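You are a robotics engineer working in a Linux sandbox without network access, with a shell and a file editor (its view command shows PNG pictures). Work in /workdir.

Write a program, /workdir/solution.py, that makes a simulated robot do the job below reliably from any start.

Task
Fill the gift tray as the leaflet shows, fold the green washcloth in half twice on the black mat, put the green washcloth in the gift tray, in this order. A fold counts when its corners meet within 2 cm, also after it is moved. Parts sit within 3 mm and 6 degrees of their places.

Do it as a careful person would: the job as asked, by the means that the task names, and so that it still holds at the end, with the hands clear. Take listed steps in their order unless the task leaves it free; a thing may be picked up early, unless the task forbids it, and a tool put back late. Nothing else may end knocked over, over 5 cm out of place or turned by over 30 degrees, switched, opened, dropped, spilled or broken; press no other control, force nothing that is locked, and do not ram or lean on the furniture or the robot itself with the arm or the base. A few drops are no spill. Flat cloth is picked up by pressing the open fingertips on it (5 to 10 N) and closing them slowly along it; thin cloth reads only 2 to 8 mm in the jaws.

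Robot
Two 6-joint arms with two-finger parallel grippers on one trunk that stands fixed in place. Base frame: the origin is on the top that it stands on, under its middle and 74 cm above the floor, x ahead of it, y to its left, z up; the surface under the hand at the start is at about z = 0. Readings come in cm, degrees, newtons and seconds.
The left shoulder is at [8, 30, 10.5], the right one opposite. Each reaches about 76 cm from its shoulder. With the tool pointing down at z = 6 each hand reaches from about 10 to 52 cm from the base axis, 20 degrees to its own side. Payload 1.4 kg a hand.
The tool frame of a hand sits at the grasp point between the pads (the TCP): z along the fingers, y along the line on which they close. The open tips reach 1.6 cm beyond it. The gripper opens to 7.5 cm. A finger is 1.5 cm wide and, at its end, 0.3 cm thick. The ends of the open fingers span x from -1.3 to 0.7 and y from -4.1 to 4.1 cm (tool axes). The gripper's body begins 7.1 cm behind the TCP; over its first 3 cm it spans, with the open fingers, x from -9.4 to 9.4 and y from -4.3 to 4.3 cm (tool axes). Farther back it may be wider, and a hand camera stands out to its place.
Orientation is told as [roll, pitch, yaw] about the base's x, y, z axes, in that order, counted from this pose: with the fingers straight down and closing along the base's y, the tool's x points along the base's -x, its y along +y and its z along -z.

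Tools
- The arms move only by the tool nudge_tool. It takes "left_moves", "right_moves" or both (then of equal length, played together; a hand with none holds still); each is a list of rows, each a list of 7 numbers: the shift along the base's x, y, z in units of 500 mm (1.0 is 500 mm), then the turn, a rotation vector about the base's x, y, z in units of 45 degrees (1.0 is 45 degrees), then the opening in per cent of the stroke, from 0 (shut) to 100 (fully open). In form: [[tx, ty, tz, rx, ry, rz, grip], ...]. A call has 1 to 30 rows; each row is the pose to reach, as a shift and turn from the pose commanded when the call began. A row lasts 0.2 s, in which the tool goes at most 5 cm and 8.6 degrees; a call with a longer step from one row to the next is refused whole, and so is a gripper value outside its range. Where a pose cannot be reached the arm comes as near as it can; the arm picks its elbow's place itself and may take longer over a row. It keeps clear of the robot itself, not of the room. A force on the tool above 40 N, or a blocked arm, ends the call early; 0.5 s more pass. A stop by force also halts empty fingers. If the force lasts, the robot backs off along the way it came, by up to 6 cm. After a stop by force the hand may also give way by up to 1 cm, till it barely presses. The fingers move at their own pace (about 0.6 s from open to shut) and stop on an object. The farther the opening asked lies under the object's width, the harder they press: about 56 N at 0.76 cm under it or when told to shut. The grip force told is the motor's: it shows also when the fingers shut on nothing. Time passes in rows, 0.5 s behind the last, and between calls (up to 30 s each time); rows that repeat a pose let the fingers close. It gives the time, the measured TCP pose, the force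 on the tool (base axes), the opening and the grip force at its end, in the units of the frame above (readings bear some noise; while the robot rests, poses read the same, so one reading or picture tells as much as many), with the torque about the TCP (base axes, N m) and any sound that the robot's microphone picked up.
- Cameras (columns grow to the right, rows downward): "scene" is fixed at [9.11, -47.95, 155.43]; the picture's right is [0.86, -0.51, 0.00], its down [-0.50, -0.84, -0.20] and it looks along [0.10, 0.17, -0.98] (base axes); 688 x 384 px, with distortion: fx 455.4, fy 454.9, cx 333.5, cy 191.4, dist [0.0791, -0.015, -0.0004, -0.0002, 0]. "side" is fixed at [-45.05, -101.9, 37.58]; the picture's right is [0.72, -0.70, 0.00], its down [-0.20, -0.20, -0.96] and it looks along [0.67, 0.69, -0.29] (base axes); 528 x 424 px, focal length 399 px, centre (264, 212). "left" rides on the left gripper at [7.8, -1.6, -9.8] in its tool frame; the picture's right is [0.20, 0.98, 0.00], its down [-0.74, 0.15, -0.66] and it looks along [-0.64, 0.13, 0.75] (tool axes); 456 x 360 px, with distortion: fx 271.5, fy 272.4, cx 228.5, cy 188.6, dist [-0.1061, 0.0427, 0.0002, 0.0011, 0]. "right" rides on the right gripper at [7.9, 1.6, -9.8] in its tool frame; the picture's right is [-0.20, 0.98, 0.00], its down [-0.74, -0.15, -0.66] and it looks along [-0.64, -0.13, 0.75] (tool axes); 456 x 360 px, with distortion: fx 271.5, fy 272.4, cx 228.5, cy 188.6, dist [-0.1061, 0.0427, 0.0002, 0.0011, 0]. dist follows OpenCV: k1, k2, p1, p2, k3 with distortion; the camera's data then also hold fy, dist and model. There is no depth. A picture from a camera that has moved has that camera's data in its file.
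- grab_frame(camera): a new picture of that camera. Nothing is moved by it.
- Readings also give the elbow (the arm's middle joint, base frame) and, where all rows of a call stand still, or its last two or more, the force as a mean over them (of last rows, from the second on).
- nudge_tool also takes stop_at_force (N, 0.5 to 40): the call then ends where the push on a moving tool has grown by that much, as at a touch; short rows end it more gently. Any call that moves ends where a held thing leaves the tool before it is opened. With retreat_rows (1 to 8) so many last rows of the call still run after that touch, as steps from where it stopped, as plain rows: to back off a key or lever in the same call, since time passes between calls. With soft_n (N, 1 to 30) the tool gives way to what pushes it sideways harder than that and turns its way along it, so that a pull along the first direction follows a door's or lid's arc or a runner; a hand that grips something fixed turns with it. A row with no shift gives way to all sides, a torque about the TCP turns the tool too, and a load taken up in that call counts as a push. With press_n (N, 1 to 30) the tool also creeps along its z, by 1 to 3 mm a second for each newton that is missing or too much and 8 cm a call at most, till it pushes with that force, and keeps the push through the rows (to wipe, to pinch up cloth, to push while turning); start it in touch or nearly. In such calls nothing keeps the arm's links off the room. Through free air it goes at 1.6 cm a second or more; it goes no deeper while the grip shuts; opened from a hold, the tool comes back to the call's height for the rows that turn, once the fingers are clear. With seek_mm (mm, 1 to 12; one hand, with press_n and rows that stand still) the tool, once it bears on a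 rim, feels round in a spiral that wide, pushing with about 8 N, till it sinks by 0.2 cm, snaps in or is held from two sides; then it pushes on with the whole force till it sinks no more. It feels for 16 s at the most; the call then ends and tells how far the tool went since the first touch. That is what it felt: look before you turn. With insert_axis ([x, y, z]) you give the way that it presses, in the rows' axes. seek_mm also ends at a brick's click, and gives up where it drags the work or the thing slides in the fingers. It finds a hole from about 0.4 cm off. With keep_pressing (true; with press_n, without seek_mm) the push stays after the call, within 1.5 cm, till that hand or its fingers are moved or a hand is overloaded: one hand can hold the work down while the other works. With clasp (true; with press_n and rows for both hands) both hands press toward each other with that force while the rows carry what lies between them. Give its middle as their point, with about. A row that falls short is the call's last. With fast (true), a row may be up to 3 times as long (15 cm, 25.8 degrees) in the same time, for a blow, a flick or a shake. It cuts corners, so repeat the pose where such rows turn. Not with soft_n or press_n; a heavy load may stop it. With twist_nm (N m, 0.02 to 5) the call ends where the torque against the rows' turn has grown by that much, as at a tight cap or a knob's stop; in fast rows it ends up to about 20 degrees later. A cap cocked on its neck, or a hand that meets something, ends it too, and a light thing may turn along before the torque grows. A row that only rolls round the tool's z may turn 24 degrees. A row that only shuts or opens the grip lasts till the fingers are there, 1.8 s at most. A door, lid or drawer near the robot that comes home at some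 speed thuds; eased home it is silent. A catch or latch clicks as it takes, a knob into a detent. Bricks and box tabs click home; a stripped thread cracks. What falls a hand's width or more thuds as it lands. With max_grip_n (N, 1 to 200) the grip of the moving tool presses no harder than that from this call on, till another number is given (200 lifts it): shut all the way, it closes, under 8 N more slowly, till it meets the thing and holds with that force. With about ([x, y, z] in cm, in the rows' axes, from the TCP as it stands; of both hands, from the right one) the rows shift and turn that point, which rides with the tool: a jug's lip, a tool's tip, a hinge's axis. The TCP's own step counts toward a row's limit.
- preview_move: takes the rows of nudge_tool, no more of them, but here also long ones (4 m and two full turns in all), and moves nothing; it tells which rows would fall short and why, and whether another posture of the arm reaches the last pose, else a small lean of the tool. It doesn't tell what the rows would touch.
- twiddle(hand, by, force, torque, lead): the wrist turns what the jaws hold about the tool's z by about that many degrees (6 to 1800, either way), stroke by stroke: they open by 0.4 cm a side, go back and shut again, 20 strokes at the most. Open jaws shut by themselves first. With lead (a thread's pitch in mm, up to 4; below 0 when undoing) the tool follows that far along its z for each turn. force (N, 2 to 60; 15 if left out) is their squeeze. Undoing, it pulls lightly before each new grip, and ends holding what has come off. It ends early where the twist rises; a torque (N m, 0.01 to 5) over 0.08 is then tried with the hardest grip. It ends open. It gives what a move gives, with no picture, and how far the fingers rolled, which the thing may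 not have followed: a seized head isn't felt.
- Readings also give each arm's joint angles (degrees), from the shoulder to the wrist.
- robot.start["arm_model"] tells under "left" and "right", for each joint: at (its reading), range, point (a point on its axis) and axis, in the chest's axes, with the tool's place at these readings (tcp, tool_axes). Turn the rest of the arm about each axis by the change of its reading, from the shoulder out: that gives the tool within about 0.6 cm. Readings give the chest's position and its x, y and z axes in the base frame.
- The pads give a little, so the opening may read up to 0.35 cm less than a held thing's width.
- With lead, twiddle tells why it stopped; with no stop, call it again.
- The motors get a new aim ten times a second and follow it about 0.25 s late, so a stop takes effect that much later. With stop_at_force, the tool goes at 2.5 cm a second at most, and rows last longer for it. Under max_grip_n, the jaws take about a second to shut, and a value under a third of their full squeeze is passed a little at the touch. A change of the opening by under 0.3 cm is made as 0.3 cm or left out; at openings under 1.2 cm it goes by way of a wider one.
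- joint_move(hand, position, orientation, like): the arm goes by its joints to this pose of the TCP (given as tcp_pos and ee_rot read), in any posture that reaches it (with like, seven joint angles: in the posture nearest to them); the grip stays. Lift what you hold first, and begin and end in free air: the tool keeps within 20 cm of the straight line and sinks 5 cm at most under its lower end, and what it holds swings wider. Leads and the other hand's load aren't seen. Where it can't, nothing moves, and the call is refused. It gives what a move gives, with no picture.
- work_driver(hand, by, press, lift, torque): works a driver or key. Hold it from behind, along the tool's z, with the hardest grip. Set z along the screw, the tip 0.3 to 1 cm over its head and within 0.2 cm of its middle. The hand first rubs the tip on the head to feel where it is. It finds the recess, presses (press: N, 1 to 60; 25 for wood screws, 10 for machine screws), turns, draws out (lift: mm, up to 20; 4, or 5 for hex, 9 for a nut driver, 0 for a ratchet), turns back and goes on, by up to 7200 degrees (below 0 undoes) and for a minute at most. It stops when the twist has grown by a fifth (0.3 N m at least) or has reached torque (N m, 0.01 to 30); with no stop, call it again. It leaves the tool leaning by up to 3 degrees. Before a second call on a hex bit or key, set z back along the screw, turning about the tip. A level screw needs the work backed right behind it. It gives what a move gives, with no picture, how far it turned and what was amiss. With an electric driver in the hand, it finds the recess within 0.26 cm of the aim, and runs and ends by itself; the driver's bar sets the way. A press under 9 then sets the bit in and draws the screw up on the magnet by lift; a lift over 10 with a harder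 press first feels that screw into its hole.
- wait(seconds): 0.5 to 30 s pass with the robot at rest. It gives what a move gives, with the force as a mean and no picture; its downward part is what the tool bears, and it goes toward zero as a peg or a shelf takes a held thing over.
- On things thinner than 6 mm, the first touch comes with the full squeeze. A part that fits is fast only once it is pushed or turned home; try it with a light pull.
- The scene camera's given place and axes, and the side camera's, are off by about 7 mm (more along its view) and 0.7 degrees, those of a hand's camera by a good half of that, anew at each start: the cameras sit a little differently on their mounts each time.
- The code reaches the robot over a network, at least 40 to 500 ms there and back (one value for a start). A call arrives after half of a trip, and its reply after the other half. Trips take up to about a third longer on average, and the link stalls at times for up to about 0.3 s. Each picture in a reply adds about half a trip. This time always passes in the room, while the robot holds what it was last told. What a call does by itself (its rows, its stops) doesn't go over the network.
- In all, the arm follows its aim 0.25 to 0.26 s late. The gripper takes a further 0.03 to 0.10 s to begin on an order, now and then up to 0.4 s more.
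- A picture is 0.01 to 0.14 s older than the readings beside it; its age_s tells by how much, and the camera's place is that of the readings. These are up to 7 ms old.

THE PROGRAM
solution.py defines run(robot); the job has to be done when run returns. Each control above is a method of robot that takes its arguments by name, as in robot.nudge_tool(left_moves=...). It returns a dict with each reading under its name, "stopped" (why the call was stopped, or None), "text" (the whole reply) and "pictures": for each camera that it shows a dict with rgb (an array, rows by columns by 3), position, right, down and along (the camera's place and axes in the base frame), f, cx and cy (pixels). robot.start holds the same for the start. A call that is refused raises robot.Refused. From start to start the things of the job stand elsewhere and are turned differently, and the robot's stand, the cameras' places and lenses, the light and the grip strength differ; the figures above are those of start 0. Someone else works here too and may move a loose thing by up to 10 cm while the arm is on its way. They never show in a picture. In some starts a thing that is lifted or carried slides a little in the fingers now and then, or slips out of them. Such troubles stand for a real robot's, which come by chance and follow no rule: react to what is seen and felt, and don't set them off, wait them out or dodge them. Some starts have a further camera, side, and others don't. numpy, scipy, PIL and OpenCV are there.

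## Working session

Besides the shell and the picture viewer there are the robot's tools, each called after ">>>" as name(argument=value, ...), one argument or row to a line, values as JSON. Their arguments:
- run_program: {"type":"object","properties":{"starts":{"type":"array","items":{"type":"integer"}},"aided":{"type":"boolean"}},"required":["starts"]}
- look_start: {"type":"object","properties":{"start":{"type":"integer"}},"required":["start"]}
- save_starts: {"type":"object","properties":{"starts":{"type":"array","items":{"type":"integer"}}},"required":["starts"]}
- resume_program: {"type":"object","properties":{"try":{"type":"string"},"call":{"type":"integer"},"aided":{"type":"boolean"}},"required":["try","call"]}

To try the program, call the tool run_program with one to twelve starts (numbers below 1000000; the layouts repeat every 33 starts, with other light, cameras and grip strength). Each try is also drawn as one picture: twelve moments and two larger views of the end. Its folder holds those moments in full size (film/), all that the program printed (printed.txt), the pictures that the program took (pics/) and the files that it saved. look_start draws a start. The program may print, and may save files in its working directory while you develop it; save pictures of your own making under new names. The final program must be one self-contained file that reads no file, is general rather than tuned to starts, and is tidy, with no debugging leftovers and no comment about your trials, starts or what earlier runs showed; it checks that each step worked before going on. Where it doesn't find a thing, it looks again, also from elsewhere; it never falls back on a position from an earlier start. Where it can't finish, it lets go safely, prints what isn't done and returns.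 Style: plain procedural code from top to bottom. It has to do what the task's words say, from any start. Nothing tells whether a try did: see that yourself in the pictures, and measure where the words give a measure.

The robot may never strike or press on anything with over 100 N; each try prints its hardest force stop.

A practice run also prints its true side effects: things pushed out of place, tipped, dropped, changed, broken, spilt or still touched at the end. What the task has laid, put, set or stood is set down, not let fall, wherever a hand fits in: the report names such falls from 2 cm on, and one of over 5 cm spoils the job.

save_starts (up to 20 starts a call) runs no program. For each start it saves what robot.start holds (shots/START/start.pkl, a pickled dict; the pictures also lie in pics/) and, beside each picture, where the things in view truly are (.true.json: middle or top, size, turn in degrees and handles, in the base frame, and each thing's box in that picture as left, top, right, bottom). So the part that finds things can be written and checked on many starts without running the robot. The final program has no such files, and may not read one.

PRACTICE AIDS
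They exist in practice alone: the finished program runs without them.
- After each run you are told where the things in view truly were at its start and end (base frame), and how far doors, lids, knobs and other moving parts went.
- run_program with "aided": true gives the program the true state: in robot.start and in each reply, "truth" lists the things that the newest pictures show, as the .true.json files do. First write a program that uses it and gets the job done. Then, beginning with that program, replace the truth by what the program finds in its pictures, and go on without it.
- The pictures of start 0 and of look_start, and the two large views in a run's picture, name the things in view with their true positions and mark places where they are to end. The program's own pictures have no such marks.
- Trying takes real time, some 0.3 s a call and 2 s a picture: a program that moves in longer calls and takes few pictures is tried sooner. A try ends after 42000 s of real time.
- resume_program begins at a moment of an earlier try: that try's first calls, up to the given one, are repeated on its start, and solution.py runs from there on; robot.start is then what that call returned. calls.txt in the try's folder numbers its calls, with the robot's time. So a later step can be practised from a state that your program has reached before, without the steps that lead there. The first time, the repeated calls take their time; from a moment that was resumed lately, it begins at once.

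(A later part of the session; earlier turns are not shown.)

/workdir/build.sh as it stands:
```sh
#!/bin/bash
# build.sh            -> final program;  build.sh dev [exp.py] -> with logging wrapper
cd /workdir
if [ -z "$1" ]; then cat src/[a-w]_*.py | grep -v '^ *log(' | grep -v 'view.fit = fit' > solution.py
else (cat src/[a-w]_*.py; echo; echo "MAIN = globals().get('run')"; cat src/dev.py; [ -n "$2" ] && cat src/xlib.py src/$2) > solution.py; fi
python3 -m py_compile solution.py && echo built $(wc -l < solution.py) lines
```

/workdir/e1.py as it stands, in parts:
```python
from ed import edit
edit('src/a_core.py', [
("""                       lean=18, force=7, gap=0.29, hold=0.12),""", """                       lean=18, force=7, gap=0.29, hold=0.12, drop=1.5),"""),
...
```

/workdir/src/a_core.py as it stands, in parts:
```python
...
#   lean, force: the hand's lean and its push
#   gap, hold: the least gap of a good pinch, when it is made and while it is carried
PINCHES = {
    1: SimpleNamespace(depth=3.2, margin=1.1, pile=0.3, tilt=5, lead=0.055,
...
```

```bash
cd /workdir; sed -n 1,140p src/g_cloth.py
```

```text
# ---------------------------------------------------------------- seeing the washcloth
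# The cloth's corners are listed near left, near right, far right, far left.

def nearest_hand(point):
    return min(SIDE, key=lambda hand: norm(point - state.base[hand]))


def rest_pose(hand):
    return eased(hand, [tool_pose(state.base[hand] * FLAT + [24, 0, 14], 0, 10)])[0]


def at_rest(hand):
    return norm(hand_pose(hand)[:3, 3] - rest_pose(hand)[:3, 3]) < 3


def rest(hands):
    """Lifts these hands out of the way, in front of their shoulders."""
    for hand in hands:
        if not at_rest(hand):
            travel({hand: rest_pose(hand)})


def work_alone(hand):
    rest([other for other in SIDE if other != hand])


def look_down_on(point, hand, turn):
    work_alone(hand)
    offset = (point - state.base[hand]) * FLAT
    short = np.interp(norm(offset), [20, 40], [0, 2.5])
    poses = eased(hand, tool_pose(point * FLAT - short * unit(offset) + 12 * UP,
                                  heading(hand, point) + turn + np.array([0, 25, -25])))
    return look_from(hand, poses[np.minimum(clearance(hand, poses, OPEN), 1.5).argmax()])


def footprint(view, grid, layers):
    """Which of these places on the ground are under the cloth, and which are in sight."""
    pixels = [pixels_of(view, grid + height * UP) for height in (0.05, PILE_HEIGHT[layers] + 0.05)]
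    green = np.min([sample(paint(view, 'cloth'), where) for where in pixels], 0) > 0.5
    seen = np.all([in_sight(view, where) for where in pixels], 0)
    _, labels, stats, _ = cv2.connectedComponentsWithStats(
        cv2.morphologyEx((green & seen).astype(np.uint8), cv2.MORPH_OPEN, np.ones((3, 3))))
    return (labels > 0) & (stats[labels, cv2.CC_STAT_AREA] > 150), seen


def outermost(view, grid, outward, layers):
    """The cloth's outermost point among these places, and whether it is in plain sight."""
    cloth, seen = footprint(view, grid, layers)
    if not cloth.any():
        return None, False
    reach = np.where(cloth, grid @ outward, -np.inf)
    point = grid[reach > reach.max() - 0.1].mean(0) + 0.05 * outward
    inside = reach.max() < (grid @ outward).max() - 0.5
    return point, inside and seen[norm(grid - point) < 0.7].all()


def corner_near(view, guess, outward, layers, reach):
    steps = np.linspace(-reach, reach, int(20 * reach) + 1)
    corner, sure = outermost(view, guess + grid_of(steps, steps), outward, layers)
    return corner, sure and abs(corner - guess).max() < reach - 0.5


def find_corner(guess, outward, layers, hand):
    for turn in (0, 30, -30, 0, 30):
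        view = look_down_on(guess, hand, turn)
        corner, sure = corner_near(view, guess, outward, layers, 8)
        if view.registered and sure:
            return corner
        if not view.registered:
            doubt_tray(1.0)
        if corner is None:
            guess = guess - 6 * outward
        elif view.registered:
            guess = corner
    raise GiveUp('a corner of the washcloth is not to be seen')


def see_cloth(guesses, layers):
    """Looks down on each corner of the cloth and returns them; a bad fold shows as a long side."""
    found = np.zeros((4, 3))
    for hand in sorted(SIDE, key=at_rest):
        for k, outward in enumerate(diagonals_of(guesses)):
            if nearest_hand(guesses[k]) == hand:
                found[k] = from_mat(find_corner(guesses[k], outward, layers, hand))
    log('SEEN', layers, (found + TRUE_MAT())[:, :2].ravel(), sides_of(found), cloth_truth())
    sides = sides_of(found)
    if (sides > 1.06 * PILE_SIDES[layers]).any() or (sides < PILE_SIDES[layers] - 4.5).any():
        raise GiveUp(f'the washcloth does not lie square: its sides are {sides.round(1)} cm')
    return on_mat(found)


def axes_of(corners):
    """The cloth's directions away from the robot and to its left."""
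    ahead, left = CORNER_SIGNS[:, :2].T @ corners * FLAT
    ahead = unit(unit(ahead) + np.cross(unit(left), UP))
    return ahead, np.cross(UP, ahead)


def diagonals_of(corners):
    return unit(CORNER_SIGNS[:, :2] @ np.array(axes_of(corners)))


def sides_of(corners):
    """The lengths of the near, right, far and left side."""
    return norm(corners - np.roll(corners, -1, 0))


# ---------------------------------------------------------------- handling the washcloth

def turned(direction, angle):
    return Rotation.from_rotvec(UP * angle, degrees=True).apply(direction)


def tips_pose(point, inward, side, lean, tilt=0.0):
    """The hand with its tips on the point, closing along inward and facing to one side of it.

    The tilt lifts the inner finger.
    """
    level = tool_pose(point, yaw_of(inward) + 90 * side, lean)[..., :3, :3]
    turn = Rotation.from_rotvec(np.cross(inward, UP) * tilt, degrees=True).as_matrix() @ level
    return make_pose(point - TIP * turn[..., 2], turn)


def tips_of(hand):
    return apply(hand_pose(hand), [0, 0, TIP])


def pinch_pose(pinch, gap, height=0.0):
    """The hand at this gap, with the inner finger on the cloth and the outer one on the mat."""
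    style, gap = pinch.style, max(gap, 0.8)
    tilt = min(np.arcsin(min(style.pile / gap, 1)), np.radians(style.tilt))
    rise = max(gap / 2 * np.sin(tilt), 0.6 * style.pile - gap / 2 * np.sin(tilt))
    back = gap / 2 * np.cos(tilt) - pinch.lead * (pinch.opening - gap)
    return tips_pose(pinch.inner - back * pinch.inward + (height + rise) * UP,
                     pinch.inward, pinch.side, pinch.lean, np.degrees(tilt))


def margin_at(edge, inward, style):
    """How far beside the cloth the outer finger can stand without hooking the mat's edge."""
    margins = np.arange(0.45, style.margin + 0.01, 0.05)
```

```bash
cd /workdir && sed -n 140,520p src/g_cloth.py
```

```text
    margins = np.arange(0.45, style.margin + 0.01, 0.05)
    fits = (abs(from_mat(edge - margins[:, None] * inward)) < MAT_SIZE / 2 - 0.45)[:, :2].all(1)
    return margins[fits].max(initial=margins[0])


def landing(pinch):
    """Where the tips go, and their direction there, to lay the source corner on the target."""
    offset, inward = pinch.inner - pinch.source, pinch.inward
    if pinch.folds:
        way = unit(pinch.target - pinch.source)
        offset, inward = offset - 2 * (offset @ way) * way, 2 * (inward @ way) * way - inward
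    else:
        offset, inward = turned(offset, pinch.turn), turned(inward, pinch.turn)
    return pinch.target + offset + pinch.shift, inward


def plan_pinch(hand, layers, edge, inward, attempt, **aims):
    """How the hand best stands to pinch the cloth at this point of its edge and to lay it down.

    It reaches further in after a miss, and where the outstretched arm gives way more.
    With little room on the mat it comes down wider, by a spare, so as to miss loose layers.
    """
    style, leans = PINCHES[layers], np.arange(-12, 43, 3)
    radial = along_yaw(heading(hand, edge))
    stretch = np.interp((edge - state.base[hand]) @ radial, [45, 62], [0, 1])
    extra = max(0.2 * attempt, STRETCHED.depth * stretch)
    aims['shift'] += STRETCHED.shift * stretch * inward

    def best_lean(*poses):
        poses = np.array(poses)
        room = np.min([clearance(hand, row, style.depth + 1) for row in poses], 0)
        costs = (((leans - style.lean) / 15) ** 2 + 10 * np.maximum(0.8 - room, 0)
                 + 100 * ~reachable(hand, poses).all(0))
        return leans[costs.argmin()], costs.min()

    options = []
    for side, skew in product((1, -1), (0, 10, -10, 20, -20, 30, -30)):
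        way = turned(inward, skew)
        depth = min(style.depth + extra + abs(skew) / 35, OPEN - style.margin)
        margin = margin_at(edge, way, style)
        pinch = SimpleNamespace(
            layers=layers, style=style, edge=edge, inward=way, side=side, lean=leans,
            radial=radial, stretch=stretch, leeway=1.5 + 0.5 * attempt,
            inner=edge + depth * way, opening=depth + margin,
            spare=min(SPARE, OPEN - depth - margin) if margin < SPARE else 0.0,
            lead=style.lead + STRETCHED.lead * stretch - SPLAY * radial @ way, **aims)
        tips, direction = landing(pinch)
        pinch.lean, first = best_lean(pinch_pose(pinch, pinch.opening + 0.8),
                                      pinch_pose(pinch, 0, 1))
        pinch.last_lean, last = best_lean(tips_pose(tips, direction, side, leans),
                                          tips_pose(tips + 2 * UP, direction, side, leans))
        options.append((first + last + (skew / 10) ** 2, pinch))
    cost, pinch = min(options, key=lambda option: option[0])
    if cost > 100:
        raise GiveUp('the washcloth is out of reach')
    return pinch


def hover(pinches):
    """Brings the open hands just over their edges and measures those anew.

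    Returns the pictures, or None if an edge is not where it was seen.
    """
    for hand, pinch in pinches.items():
        if pinch.stretch > 0.5:
            work_alone(hand)
            look_from(hand, shifted(pinch_pose(pinch, pinch.opening, 7), -8 * pinch.radial))
    state.opening.update({hand: pinch.opening + pinch.spare for hand, pinch in pinches.items()})
    travel({hand: eased(hand, [pinch_pose(pinch, state.opening[hand], 3)])[0]
            for hand, pinch in pinches.items()})
    views = {hand: look(hand) for hand in pinches}
    offsets = grid_of(np.linspace(-4, 4, 81), np.linspace(-0.5, 0.5, 11))
    for hand, pinch in pinches.items():
        register(views[hand])
        strip = pinch.edge + offsets @ [pinch.inward, np.cross(UP, pinch.inward), UP]
        edge, sure = outermost(views[hand], strip, -pinch.inward, pinch.layers)
        off = np.inf if edge is None else (edge - pinch.edge) @ pinch.inward
        log('hover', hand, 'lean', pinch.lean, pinch.last_lean, sure, 'off %.2f open %.2f+%.1f' % (off, pinch.opening, pinch.spare), 'reg %.2f %d' % (views[hand].fit.share, views[hand].fit.count))
        if abs(off) > pinch.leeway:
            return None
        edge = pinch.edge + sure * off * pinch.inward
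        depth = finger_gap(hand) - pinch.spare - margin_at(edge, pinch.inward, pinch.style)
        pinch.inner = edge + depth * pinch.inward
    return views


def close_on(pinches, views):
    """Presses the open fingertips on the cloth and sweeps the outer finger to the inner one."""
    goals = {hand: aim(views[hand], pinch_pose(pinch, pinch.opening, 1.0))
             for hand, pinch in pinches.items()}
    if any(pinch.spare for pinch in pinches.values()):
        follow({hand: [aim(views[hand], pinch_pose(pinch, state.opening[hand], 1.0))]
                for hand, pinch in pinches.items()})
        state.opening.update({hand: pinch.opening for hand, pinch in pinches.items()})
    follow({hand: [goal] for hand, goal in goals.items()})
    settle(goals, 0.2)
    force = max(pinch.style.force for pinch in pinches.values())
    press_down(pinches, force, 5, max_grip_n=200)
    log('touch', *[tips_of(hand) - pinch_pose(pinch, pinch.opening)[:3] @ [0, 0, TIP, 1] for hand, pinch in pinches.items()])
    state.opening.update({hand: 0.0 for hand in pinches})
    for _ in range(4):
        count, rows = max(int((max(map(finger_gap, pinches)) - 1.6) / 0.35), 0), {}
        for hand, pinch in pinches.items():
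            gaps = np.linspace(finger_gap(hand), min(finger_gap(hand), 1.6), count + 1)
            poses = np.array([pinch_pose(pinch, gap) for gap in [*gaps, gaps[-1]]])
            rows[hand] = rows_for(poses[0], poses[1:], np.r_[gaps[1:], 0])
        if not nudge(rows, press_n=force, insert_axis=DOWN):
            break
    log('pinched', *[(tips_of(hand) - pinch.inner, finger_gap(hand)) for hand, pinch in pinches.items()])
    log('held', *[dev_look(hand) for hand in pinches], cloth_truth())


def raise_hands(hands):
    follow({hand: eased(hand, [shifted(hand_pose(hand), 7 * UP)]) for hand in hands}, step=2)


def spread_out(hand, inward, style):
    """Lets go with the inner finger standing, so that the outer one smooths the edge flat."""
    gaps = np.linspace(1.3, style.depth + 1, 9)
    state.opening[hand] = gaps[-1]
    nudge({hand: rows_for(np.eye(4), translation(-(gaps[:, None] - 0.8) / 2 * inward), gaps)})
    log('opened', dev_look(hand), cloth_truth())
    raise_hands([hand])


def let_go(pinches):
    for hand, pinch in pinches.items():
        spread_out(hand, pinch.inward, pinch.style)


def take_cloth(pinches):
    """Pinches the cloth with these hands; if one gets no good hold, all let go again."""
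    views = hover(pinches)
    if views is None:
        raise_hands(pinches)
        return False
    close_on(pinches, views)
    if all(pinch.style.gap < finger_gap(hand) < 2 for hand, pinch in pinches.items()):
        return True
    let_go(pinches)
    return False


def progress(paths):
    """The number of the pose on their paths that the hands have come to."""
    return min(norm(path[:, :3, 3] - hand_pose(hand)[:3, 3]).argmin()
               for hand, path in paths.items())


def carry(paths, style, step=3.5):
    """Takes the pinched cloth along these paths; returns whether every hand still holds it."""
    for _ in range(4):
        stopped = follow(paths, step)
        if min(finger_gap(hand) for hand in paths) < style.hold:
            return False
        if not stopped:
            break
        paths = {hand: path[min(progress(paths) + 1, len(path) - 1):]
                 for hand, path in paths.items()}
    return True


def lift_off(hands):
    """Opens the fingers a little and draws them up out of the cloth."""
    lifts, gaps = np.array([0.1, 0.2, 0.3, 1, 2.5, 4.5, 7]), np.array([1.4, 2.2, 3, 3, 3, 3, 3])
    state.opening.update({hand: gaps[-1] for hand in hands})
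    paths = {hand: eased(hand, shifted(hand_pose(hand), lifts[:, None] * UP)) for hand in hands}
    if nudge({hand: rows_for(hand_pose(hand), path, gaps) for hand, path in paths.items()}):
        follow({hand: path[-1:] for hand, path in paths.items()})


def arc_of(hand, pinch, first):
    """The way from the pinch over the cloth to the landing, but for the last drop."""
    shares = np.linspace(0, 1, 17)[1:, None]
    last = tips_pose(*landing(pinch), pinch.side, pinch.last_lean)
    lifts = pinch.height * np.minimum(2.5 * np.minimum(shares, 1 - shares), 1)
    lifts = np.maximum(lifts, pinch.style.drop)
    return eased(hand, shifted(between(first, last, len(shares)), lifts * UP))


def fold_over(pinches):
    """Lays the pinched edge on the opposite one, which is measured again on the way.

    If a layer slips out of a hand, the edge is laid back and False is returned.
    """
    style = pinches['left'].style
    firsts = {hand: tips_pose(tips_of(hand), pinch.inward, pinch.side, pinch.lean)
              for hand, pinch in pinches.items()}
    arcs = {hand: arc_of(hand, pinch, firsts[hand])[:11] for hand, pinch in pinches.items()}
    if not carry(arcs, style):
        follow({hand: [*arc[progress(arcs)::-1], firsts[hand]] for hand, arc in arcs.items()})
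        let_go(pinches)
        return False
    for hand, pinch in pinches.items():
        view = look(hand)
        if register(view):
            corner, sure = corner_near(view, pinch.target, pinch.outward, pinch.layers, 4)
            log('target', hand, sure, corner is not None and corner - pinch.target)
            if sure:
                drag = (pinch.target - corner) @ pinch.inward
                pinch.target = corner - 0.8 * max(drag - USUAL_DRAG, 0) * pinch.inward
        arcs[hand] = aim(view, arc_of(hand, pinch, firsts[hand])[11:])
    carry(arcs, style)
    settle({hand: arc[-1] for hand, arc in arcs.items()}, 0.2)
    log('above', *[(hand_pose(hand)[:3, 3] - arc[-1, :3, 3], finger_gap(hand)) for hand, arc in arcs.items()])
    if style.drop:
        sinking = translation(np.outer([0.5, 1], -style.drop * UP))
        nudge({hand: rows_for(np.eye(4), sinking, 0) for hand in pinches})
    log('landed', *[(hand_pose(hand)[:3, 3] - arc[-1, :3, 3] + style.drop * UP, finger_gap(hand)) for hand, arc in arcs.items()])
    log('down', *[dev_look(hand) for hand in pinches], cloth_truth())
    lift_off(list(pinches))
    return True


def first_fold(corners):
    """Folds the far half onto the near half with both hands; returns the new outline."""
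    for attempt in range(PINCH_ATTEMPTS):
        ahead, left = axes_of(corners)
        pinches = {
            hand: plan_pinch(hand, 1, corners[far] - 1.3 * SIDE[hand] * left, -ahead, attempt,
                             folds=True, height=8, source=corners[far], target=corners[near],
                             outward=diagonals_of(corners)[near],
                             shift=np.dot(shift, [ahead, left, UP]))
            for hand, near, far, shift in (('left', 0, 3, [-0.85, -0.95, 1.0]),
                                           ('right', 1, 2, [-0.7, 0.2, 1.0]))}
        if take_cloth(pinches) and fold_over(pinches):
            return see_cloth((corners + corners[[0, 1, 1, 0]]) / 2, 2)
        corners = see_cloth(corners, 1)
    raise GiveUp('the washcloth cannot be pinched')


def second_fold(corners):
    """Folds the left half onto the right half with the left hand; returns the new outline.

    The edge is drawn past its place as it lands, which pulls the outer layer tight.
    """
    for attempt in range(PINCH_ATTEMPTS):
        ahead, left = axes_of(corners)
        work_alone('left')
        pinch = plan_pinch('left', 2, corners[0] + 6.1 * ahead, -left, attempt,
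                           folds=True, height=9, source=corners[0], target=corners[1],
                           outward=diagonals_of(corners)[1],
                           shift=np.dot([0.15, -1.6, 1.7], [ahead, left, UP]))
        if take_cloth({'left': pinch}) and fold_over({'left': pinch}):
            return see_cloth((corners + corners[[1, 1, 2, 2]]) / 2, 4)
        corners = see_cloth(corners, 2)
    raise GiveUp('the folded washcloth cannot be pinched')


def lay_in_bay(hand, pinch):
    """Lifts the pinched edge high over the tray's wall and draws it down onto the bay's floor.

    Returns False if the cloth slips out as it is lifted.
    """
    first, (last, inward), height = tips_of(hand), landing(pinch), pinch.height
    across = np.cross(pinch.inward, UP) * ((last - first) @ np.cross(pinch.inward, UP))
    steps = [(first + 0.15 * across, height / 2 + 1, pinch.inward, pinch.style.tilt),
             (first + 0.5 * across - pinch.inward, height, pinch.inward, 20),
             (first + across - 5 * pinch.inward, height, inward, 15),
             (last + 8 * pinch.inward, height, inward, 15),
             (last + 4 * pinch.inward, 0.7 * height + 0.5, inward, 12),
             (last + 1.5 * pinch.inward, 3.2, inward, 8), (last, last[2], inward, 5)]
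    path = eased(hand, [tips_pose(point * FLAT + level * UP, way, pinch.side, pinch.last_lean, tilt)
                        for point, level, way, tilt in steps])
    lifted = carry({hand: path[:4]}, pinch.style, step=2)
    log('aloft', finger_gap(hand), dev_look(hand), cloth_truth())
    if lifted and carry({hand: path[4:]}, pinch.style, step=2):
        press_down([hand], 4, 2)
    log('laid', tips_of(hand) - last, finger_gap(hand), dev_look(hand), cloth_truth())
    spread_out(hand, inward, pinch.style)
    return lifted


def put_in_tray(corners):
    """Takes the folded cloth by its loose corners and lays it in the bay.

    Hanging from that corner it twists, so the hand turns the other way.
    """
    goals = on_tray(BAY_CENTRE + CORNER_SIGNS * 6.7)
    for attempt in range(PINCH_ATTEMPTS):
        ahead, left = axes_of(corners)
        hand = 'right' if norm(corners[1] - state.base['right']) < 35 else 'left'
        work_alone(hand)
        pinch = plan_pinch(hand, 4, corners[1] + 2.4 * ahead, left, attempt,
                           folds=False, height=9, source=corners[1], target=goals[1],
                           turn=tray_yaw() - yaw_of(ahead) - TWIST,
                           shift=0.8 * ahead - 0.3 * left + 1.3 * UP)
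        if take_cloth({hand: pinch}) and lay_in_bay(hand, pinch):
            if to_box(see_cloth(goals, 4), *bay_box()).max() > 1.0:
                raise GiveUp("the washcloth hangs over the bay's wall")
            return
        corners = see_cloth(corners, 4)
    raise GiveUp('the folded washcloth cannot be pinched')
```

```bash
cd /workdir && python3 - <<'E'
p='src/a_core.py'
s=open(p).read()
old="#   gap, hold: the least gap of a good pinch, when it is made and while it is carried\n"
new=old+"#   drop: from what height the edge sinks straight onto its place at the end of a fold\n"
assert old in s
open(p,'w').write(s.replace(old,new))
p='src/g_cloth.py'
s=open(p).read()
old='''"""The way from the pinch over the cloth to the landing, but for the last drop."""'''
assert old in s
E
./build.sh && python3 lint.py && cp solution.py final_v6.py && rm -rf src_bak_v6 && cp -r src src_bak_v6 && diff final_v5.py final_v6.py
```

```text
built 2108 lines
unused ['run']
long [] trail []
spacing []
61a62
> #   drop: from what height the edge sinks straight onto its place at the end of a fold
64c65
<                        lean=18, force=7, gap=0.29, hold=0.12),
---
>                        lean=18, force=7, gap=0.29, hold=0.12, drop=1.5),
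66c67
<                        lean=3, force=7, gap=0.55, hold=0.5),
---
>                        lean=3, force=7, gap=0.55, hold=0.5, drop=0.0),
83,85d83
< # From what height a folded edge sinks straight onto its place.
< LAST_DROP = 1.5
< 
1961c1959
<     """The way from the pinch over the cloth to just above the landing."""
---
>     """The way from the pinch over the cloth to the landing, but for the last drop."""
1964c1962,1963
<     lifts = np.clip(2.5 * pinch.height * np.minimum(shares, 1 - shares), LAST_DROP, pinch.height)
---
>     lifts = pinch.height * np.minimum(2.5 * np.minimum(shares, 1 - shares), 1)
>     lifts = np.maximum(lifts, pinch.style.drop)
1991,1992c1990,1992
<     sinking = translation(np.outer([0.5, 1], -LAST_DROP * UP))
<     nudge({hand: rows_for(np.eye(4), sinking, 0) for hand in pinches})
---
>     if style.drop:
>         sinking = translation(np.outer([0.5, 1], -style.drop * UP))
>         nudge({hand: rows_for(np.eye(4), sinking, 0) for hand in pinches})
2015c2015,2018
<     """Folds the left half onto the right half with the left hand; returns the new outline."""
---
>     """Folds the left half onto the right half with the left hand; returns the new outline.
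> 
>     The edge is drawn past its place as it lands, which pulls the outer layer tight.
>     """
2022c2025
<                            shift=np.dot([0.15, 0.05, 1.7], [ahead, left, UP]))
---
>                            shift=np.dot([0.15, -1.6, 1.7], [ahead, left, UP]))
```

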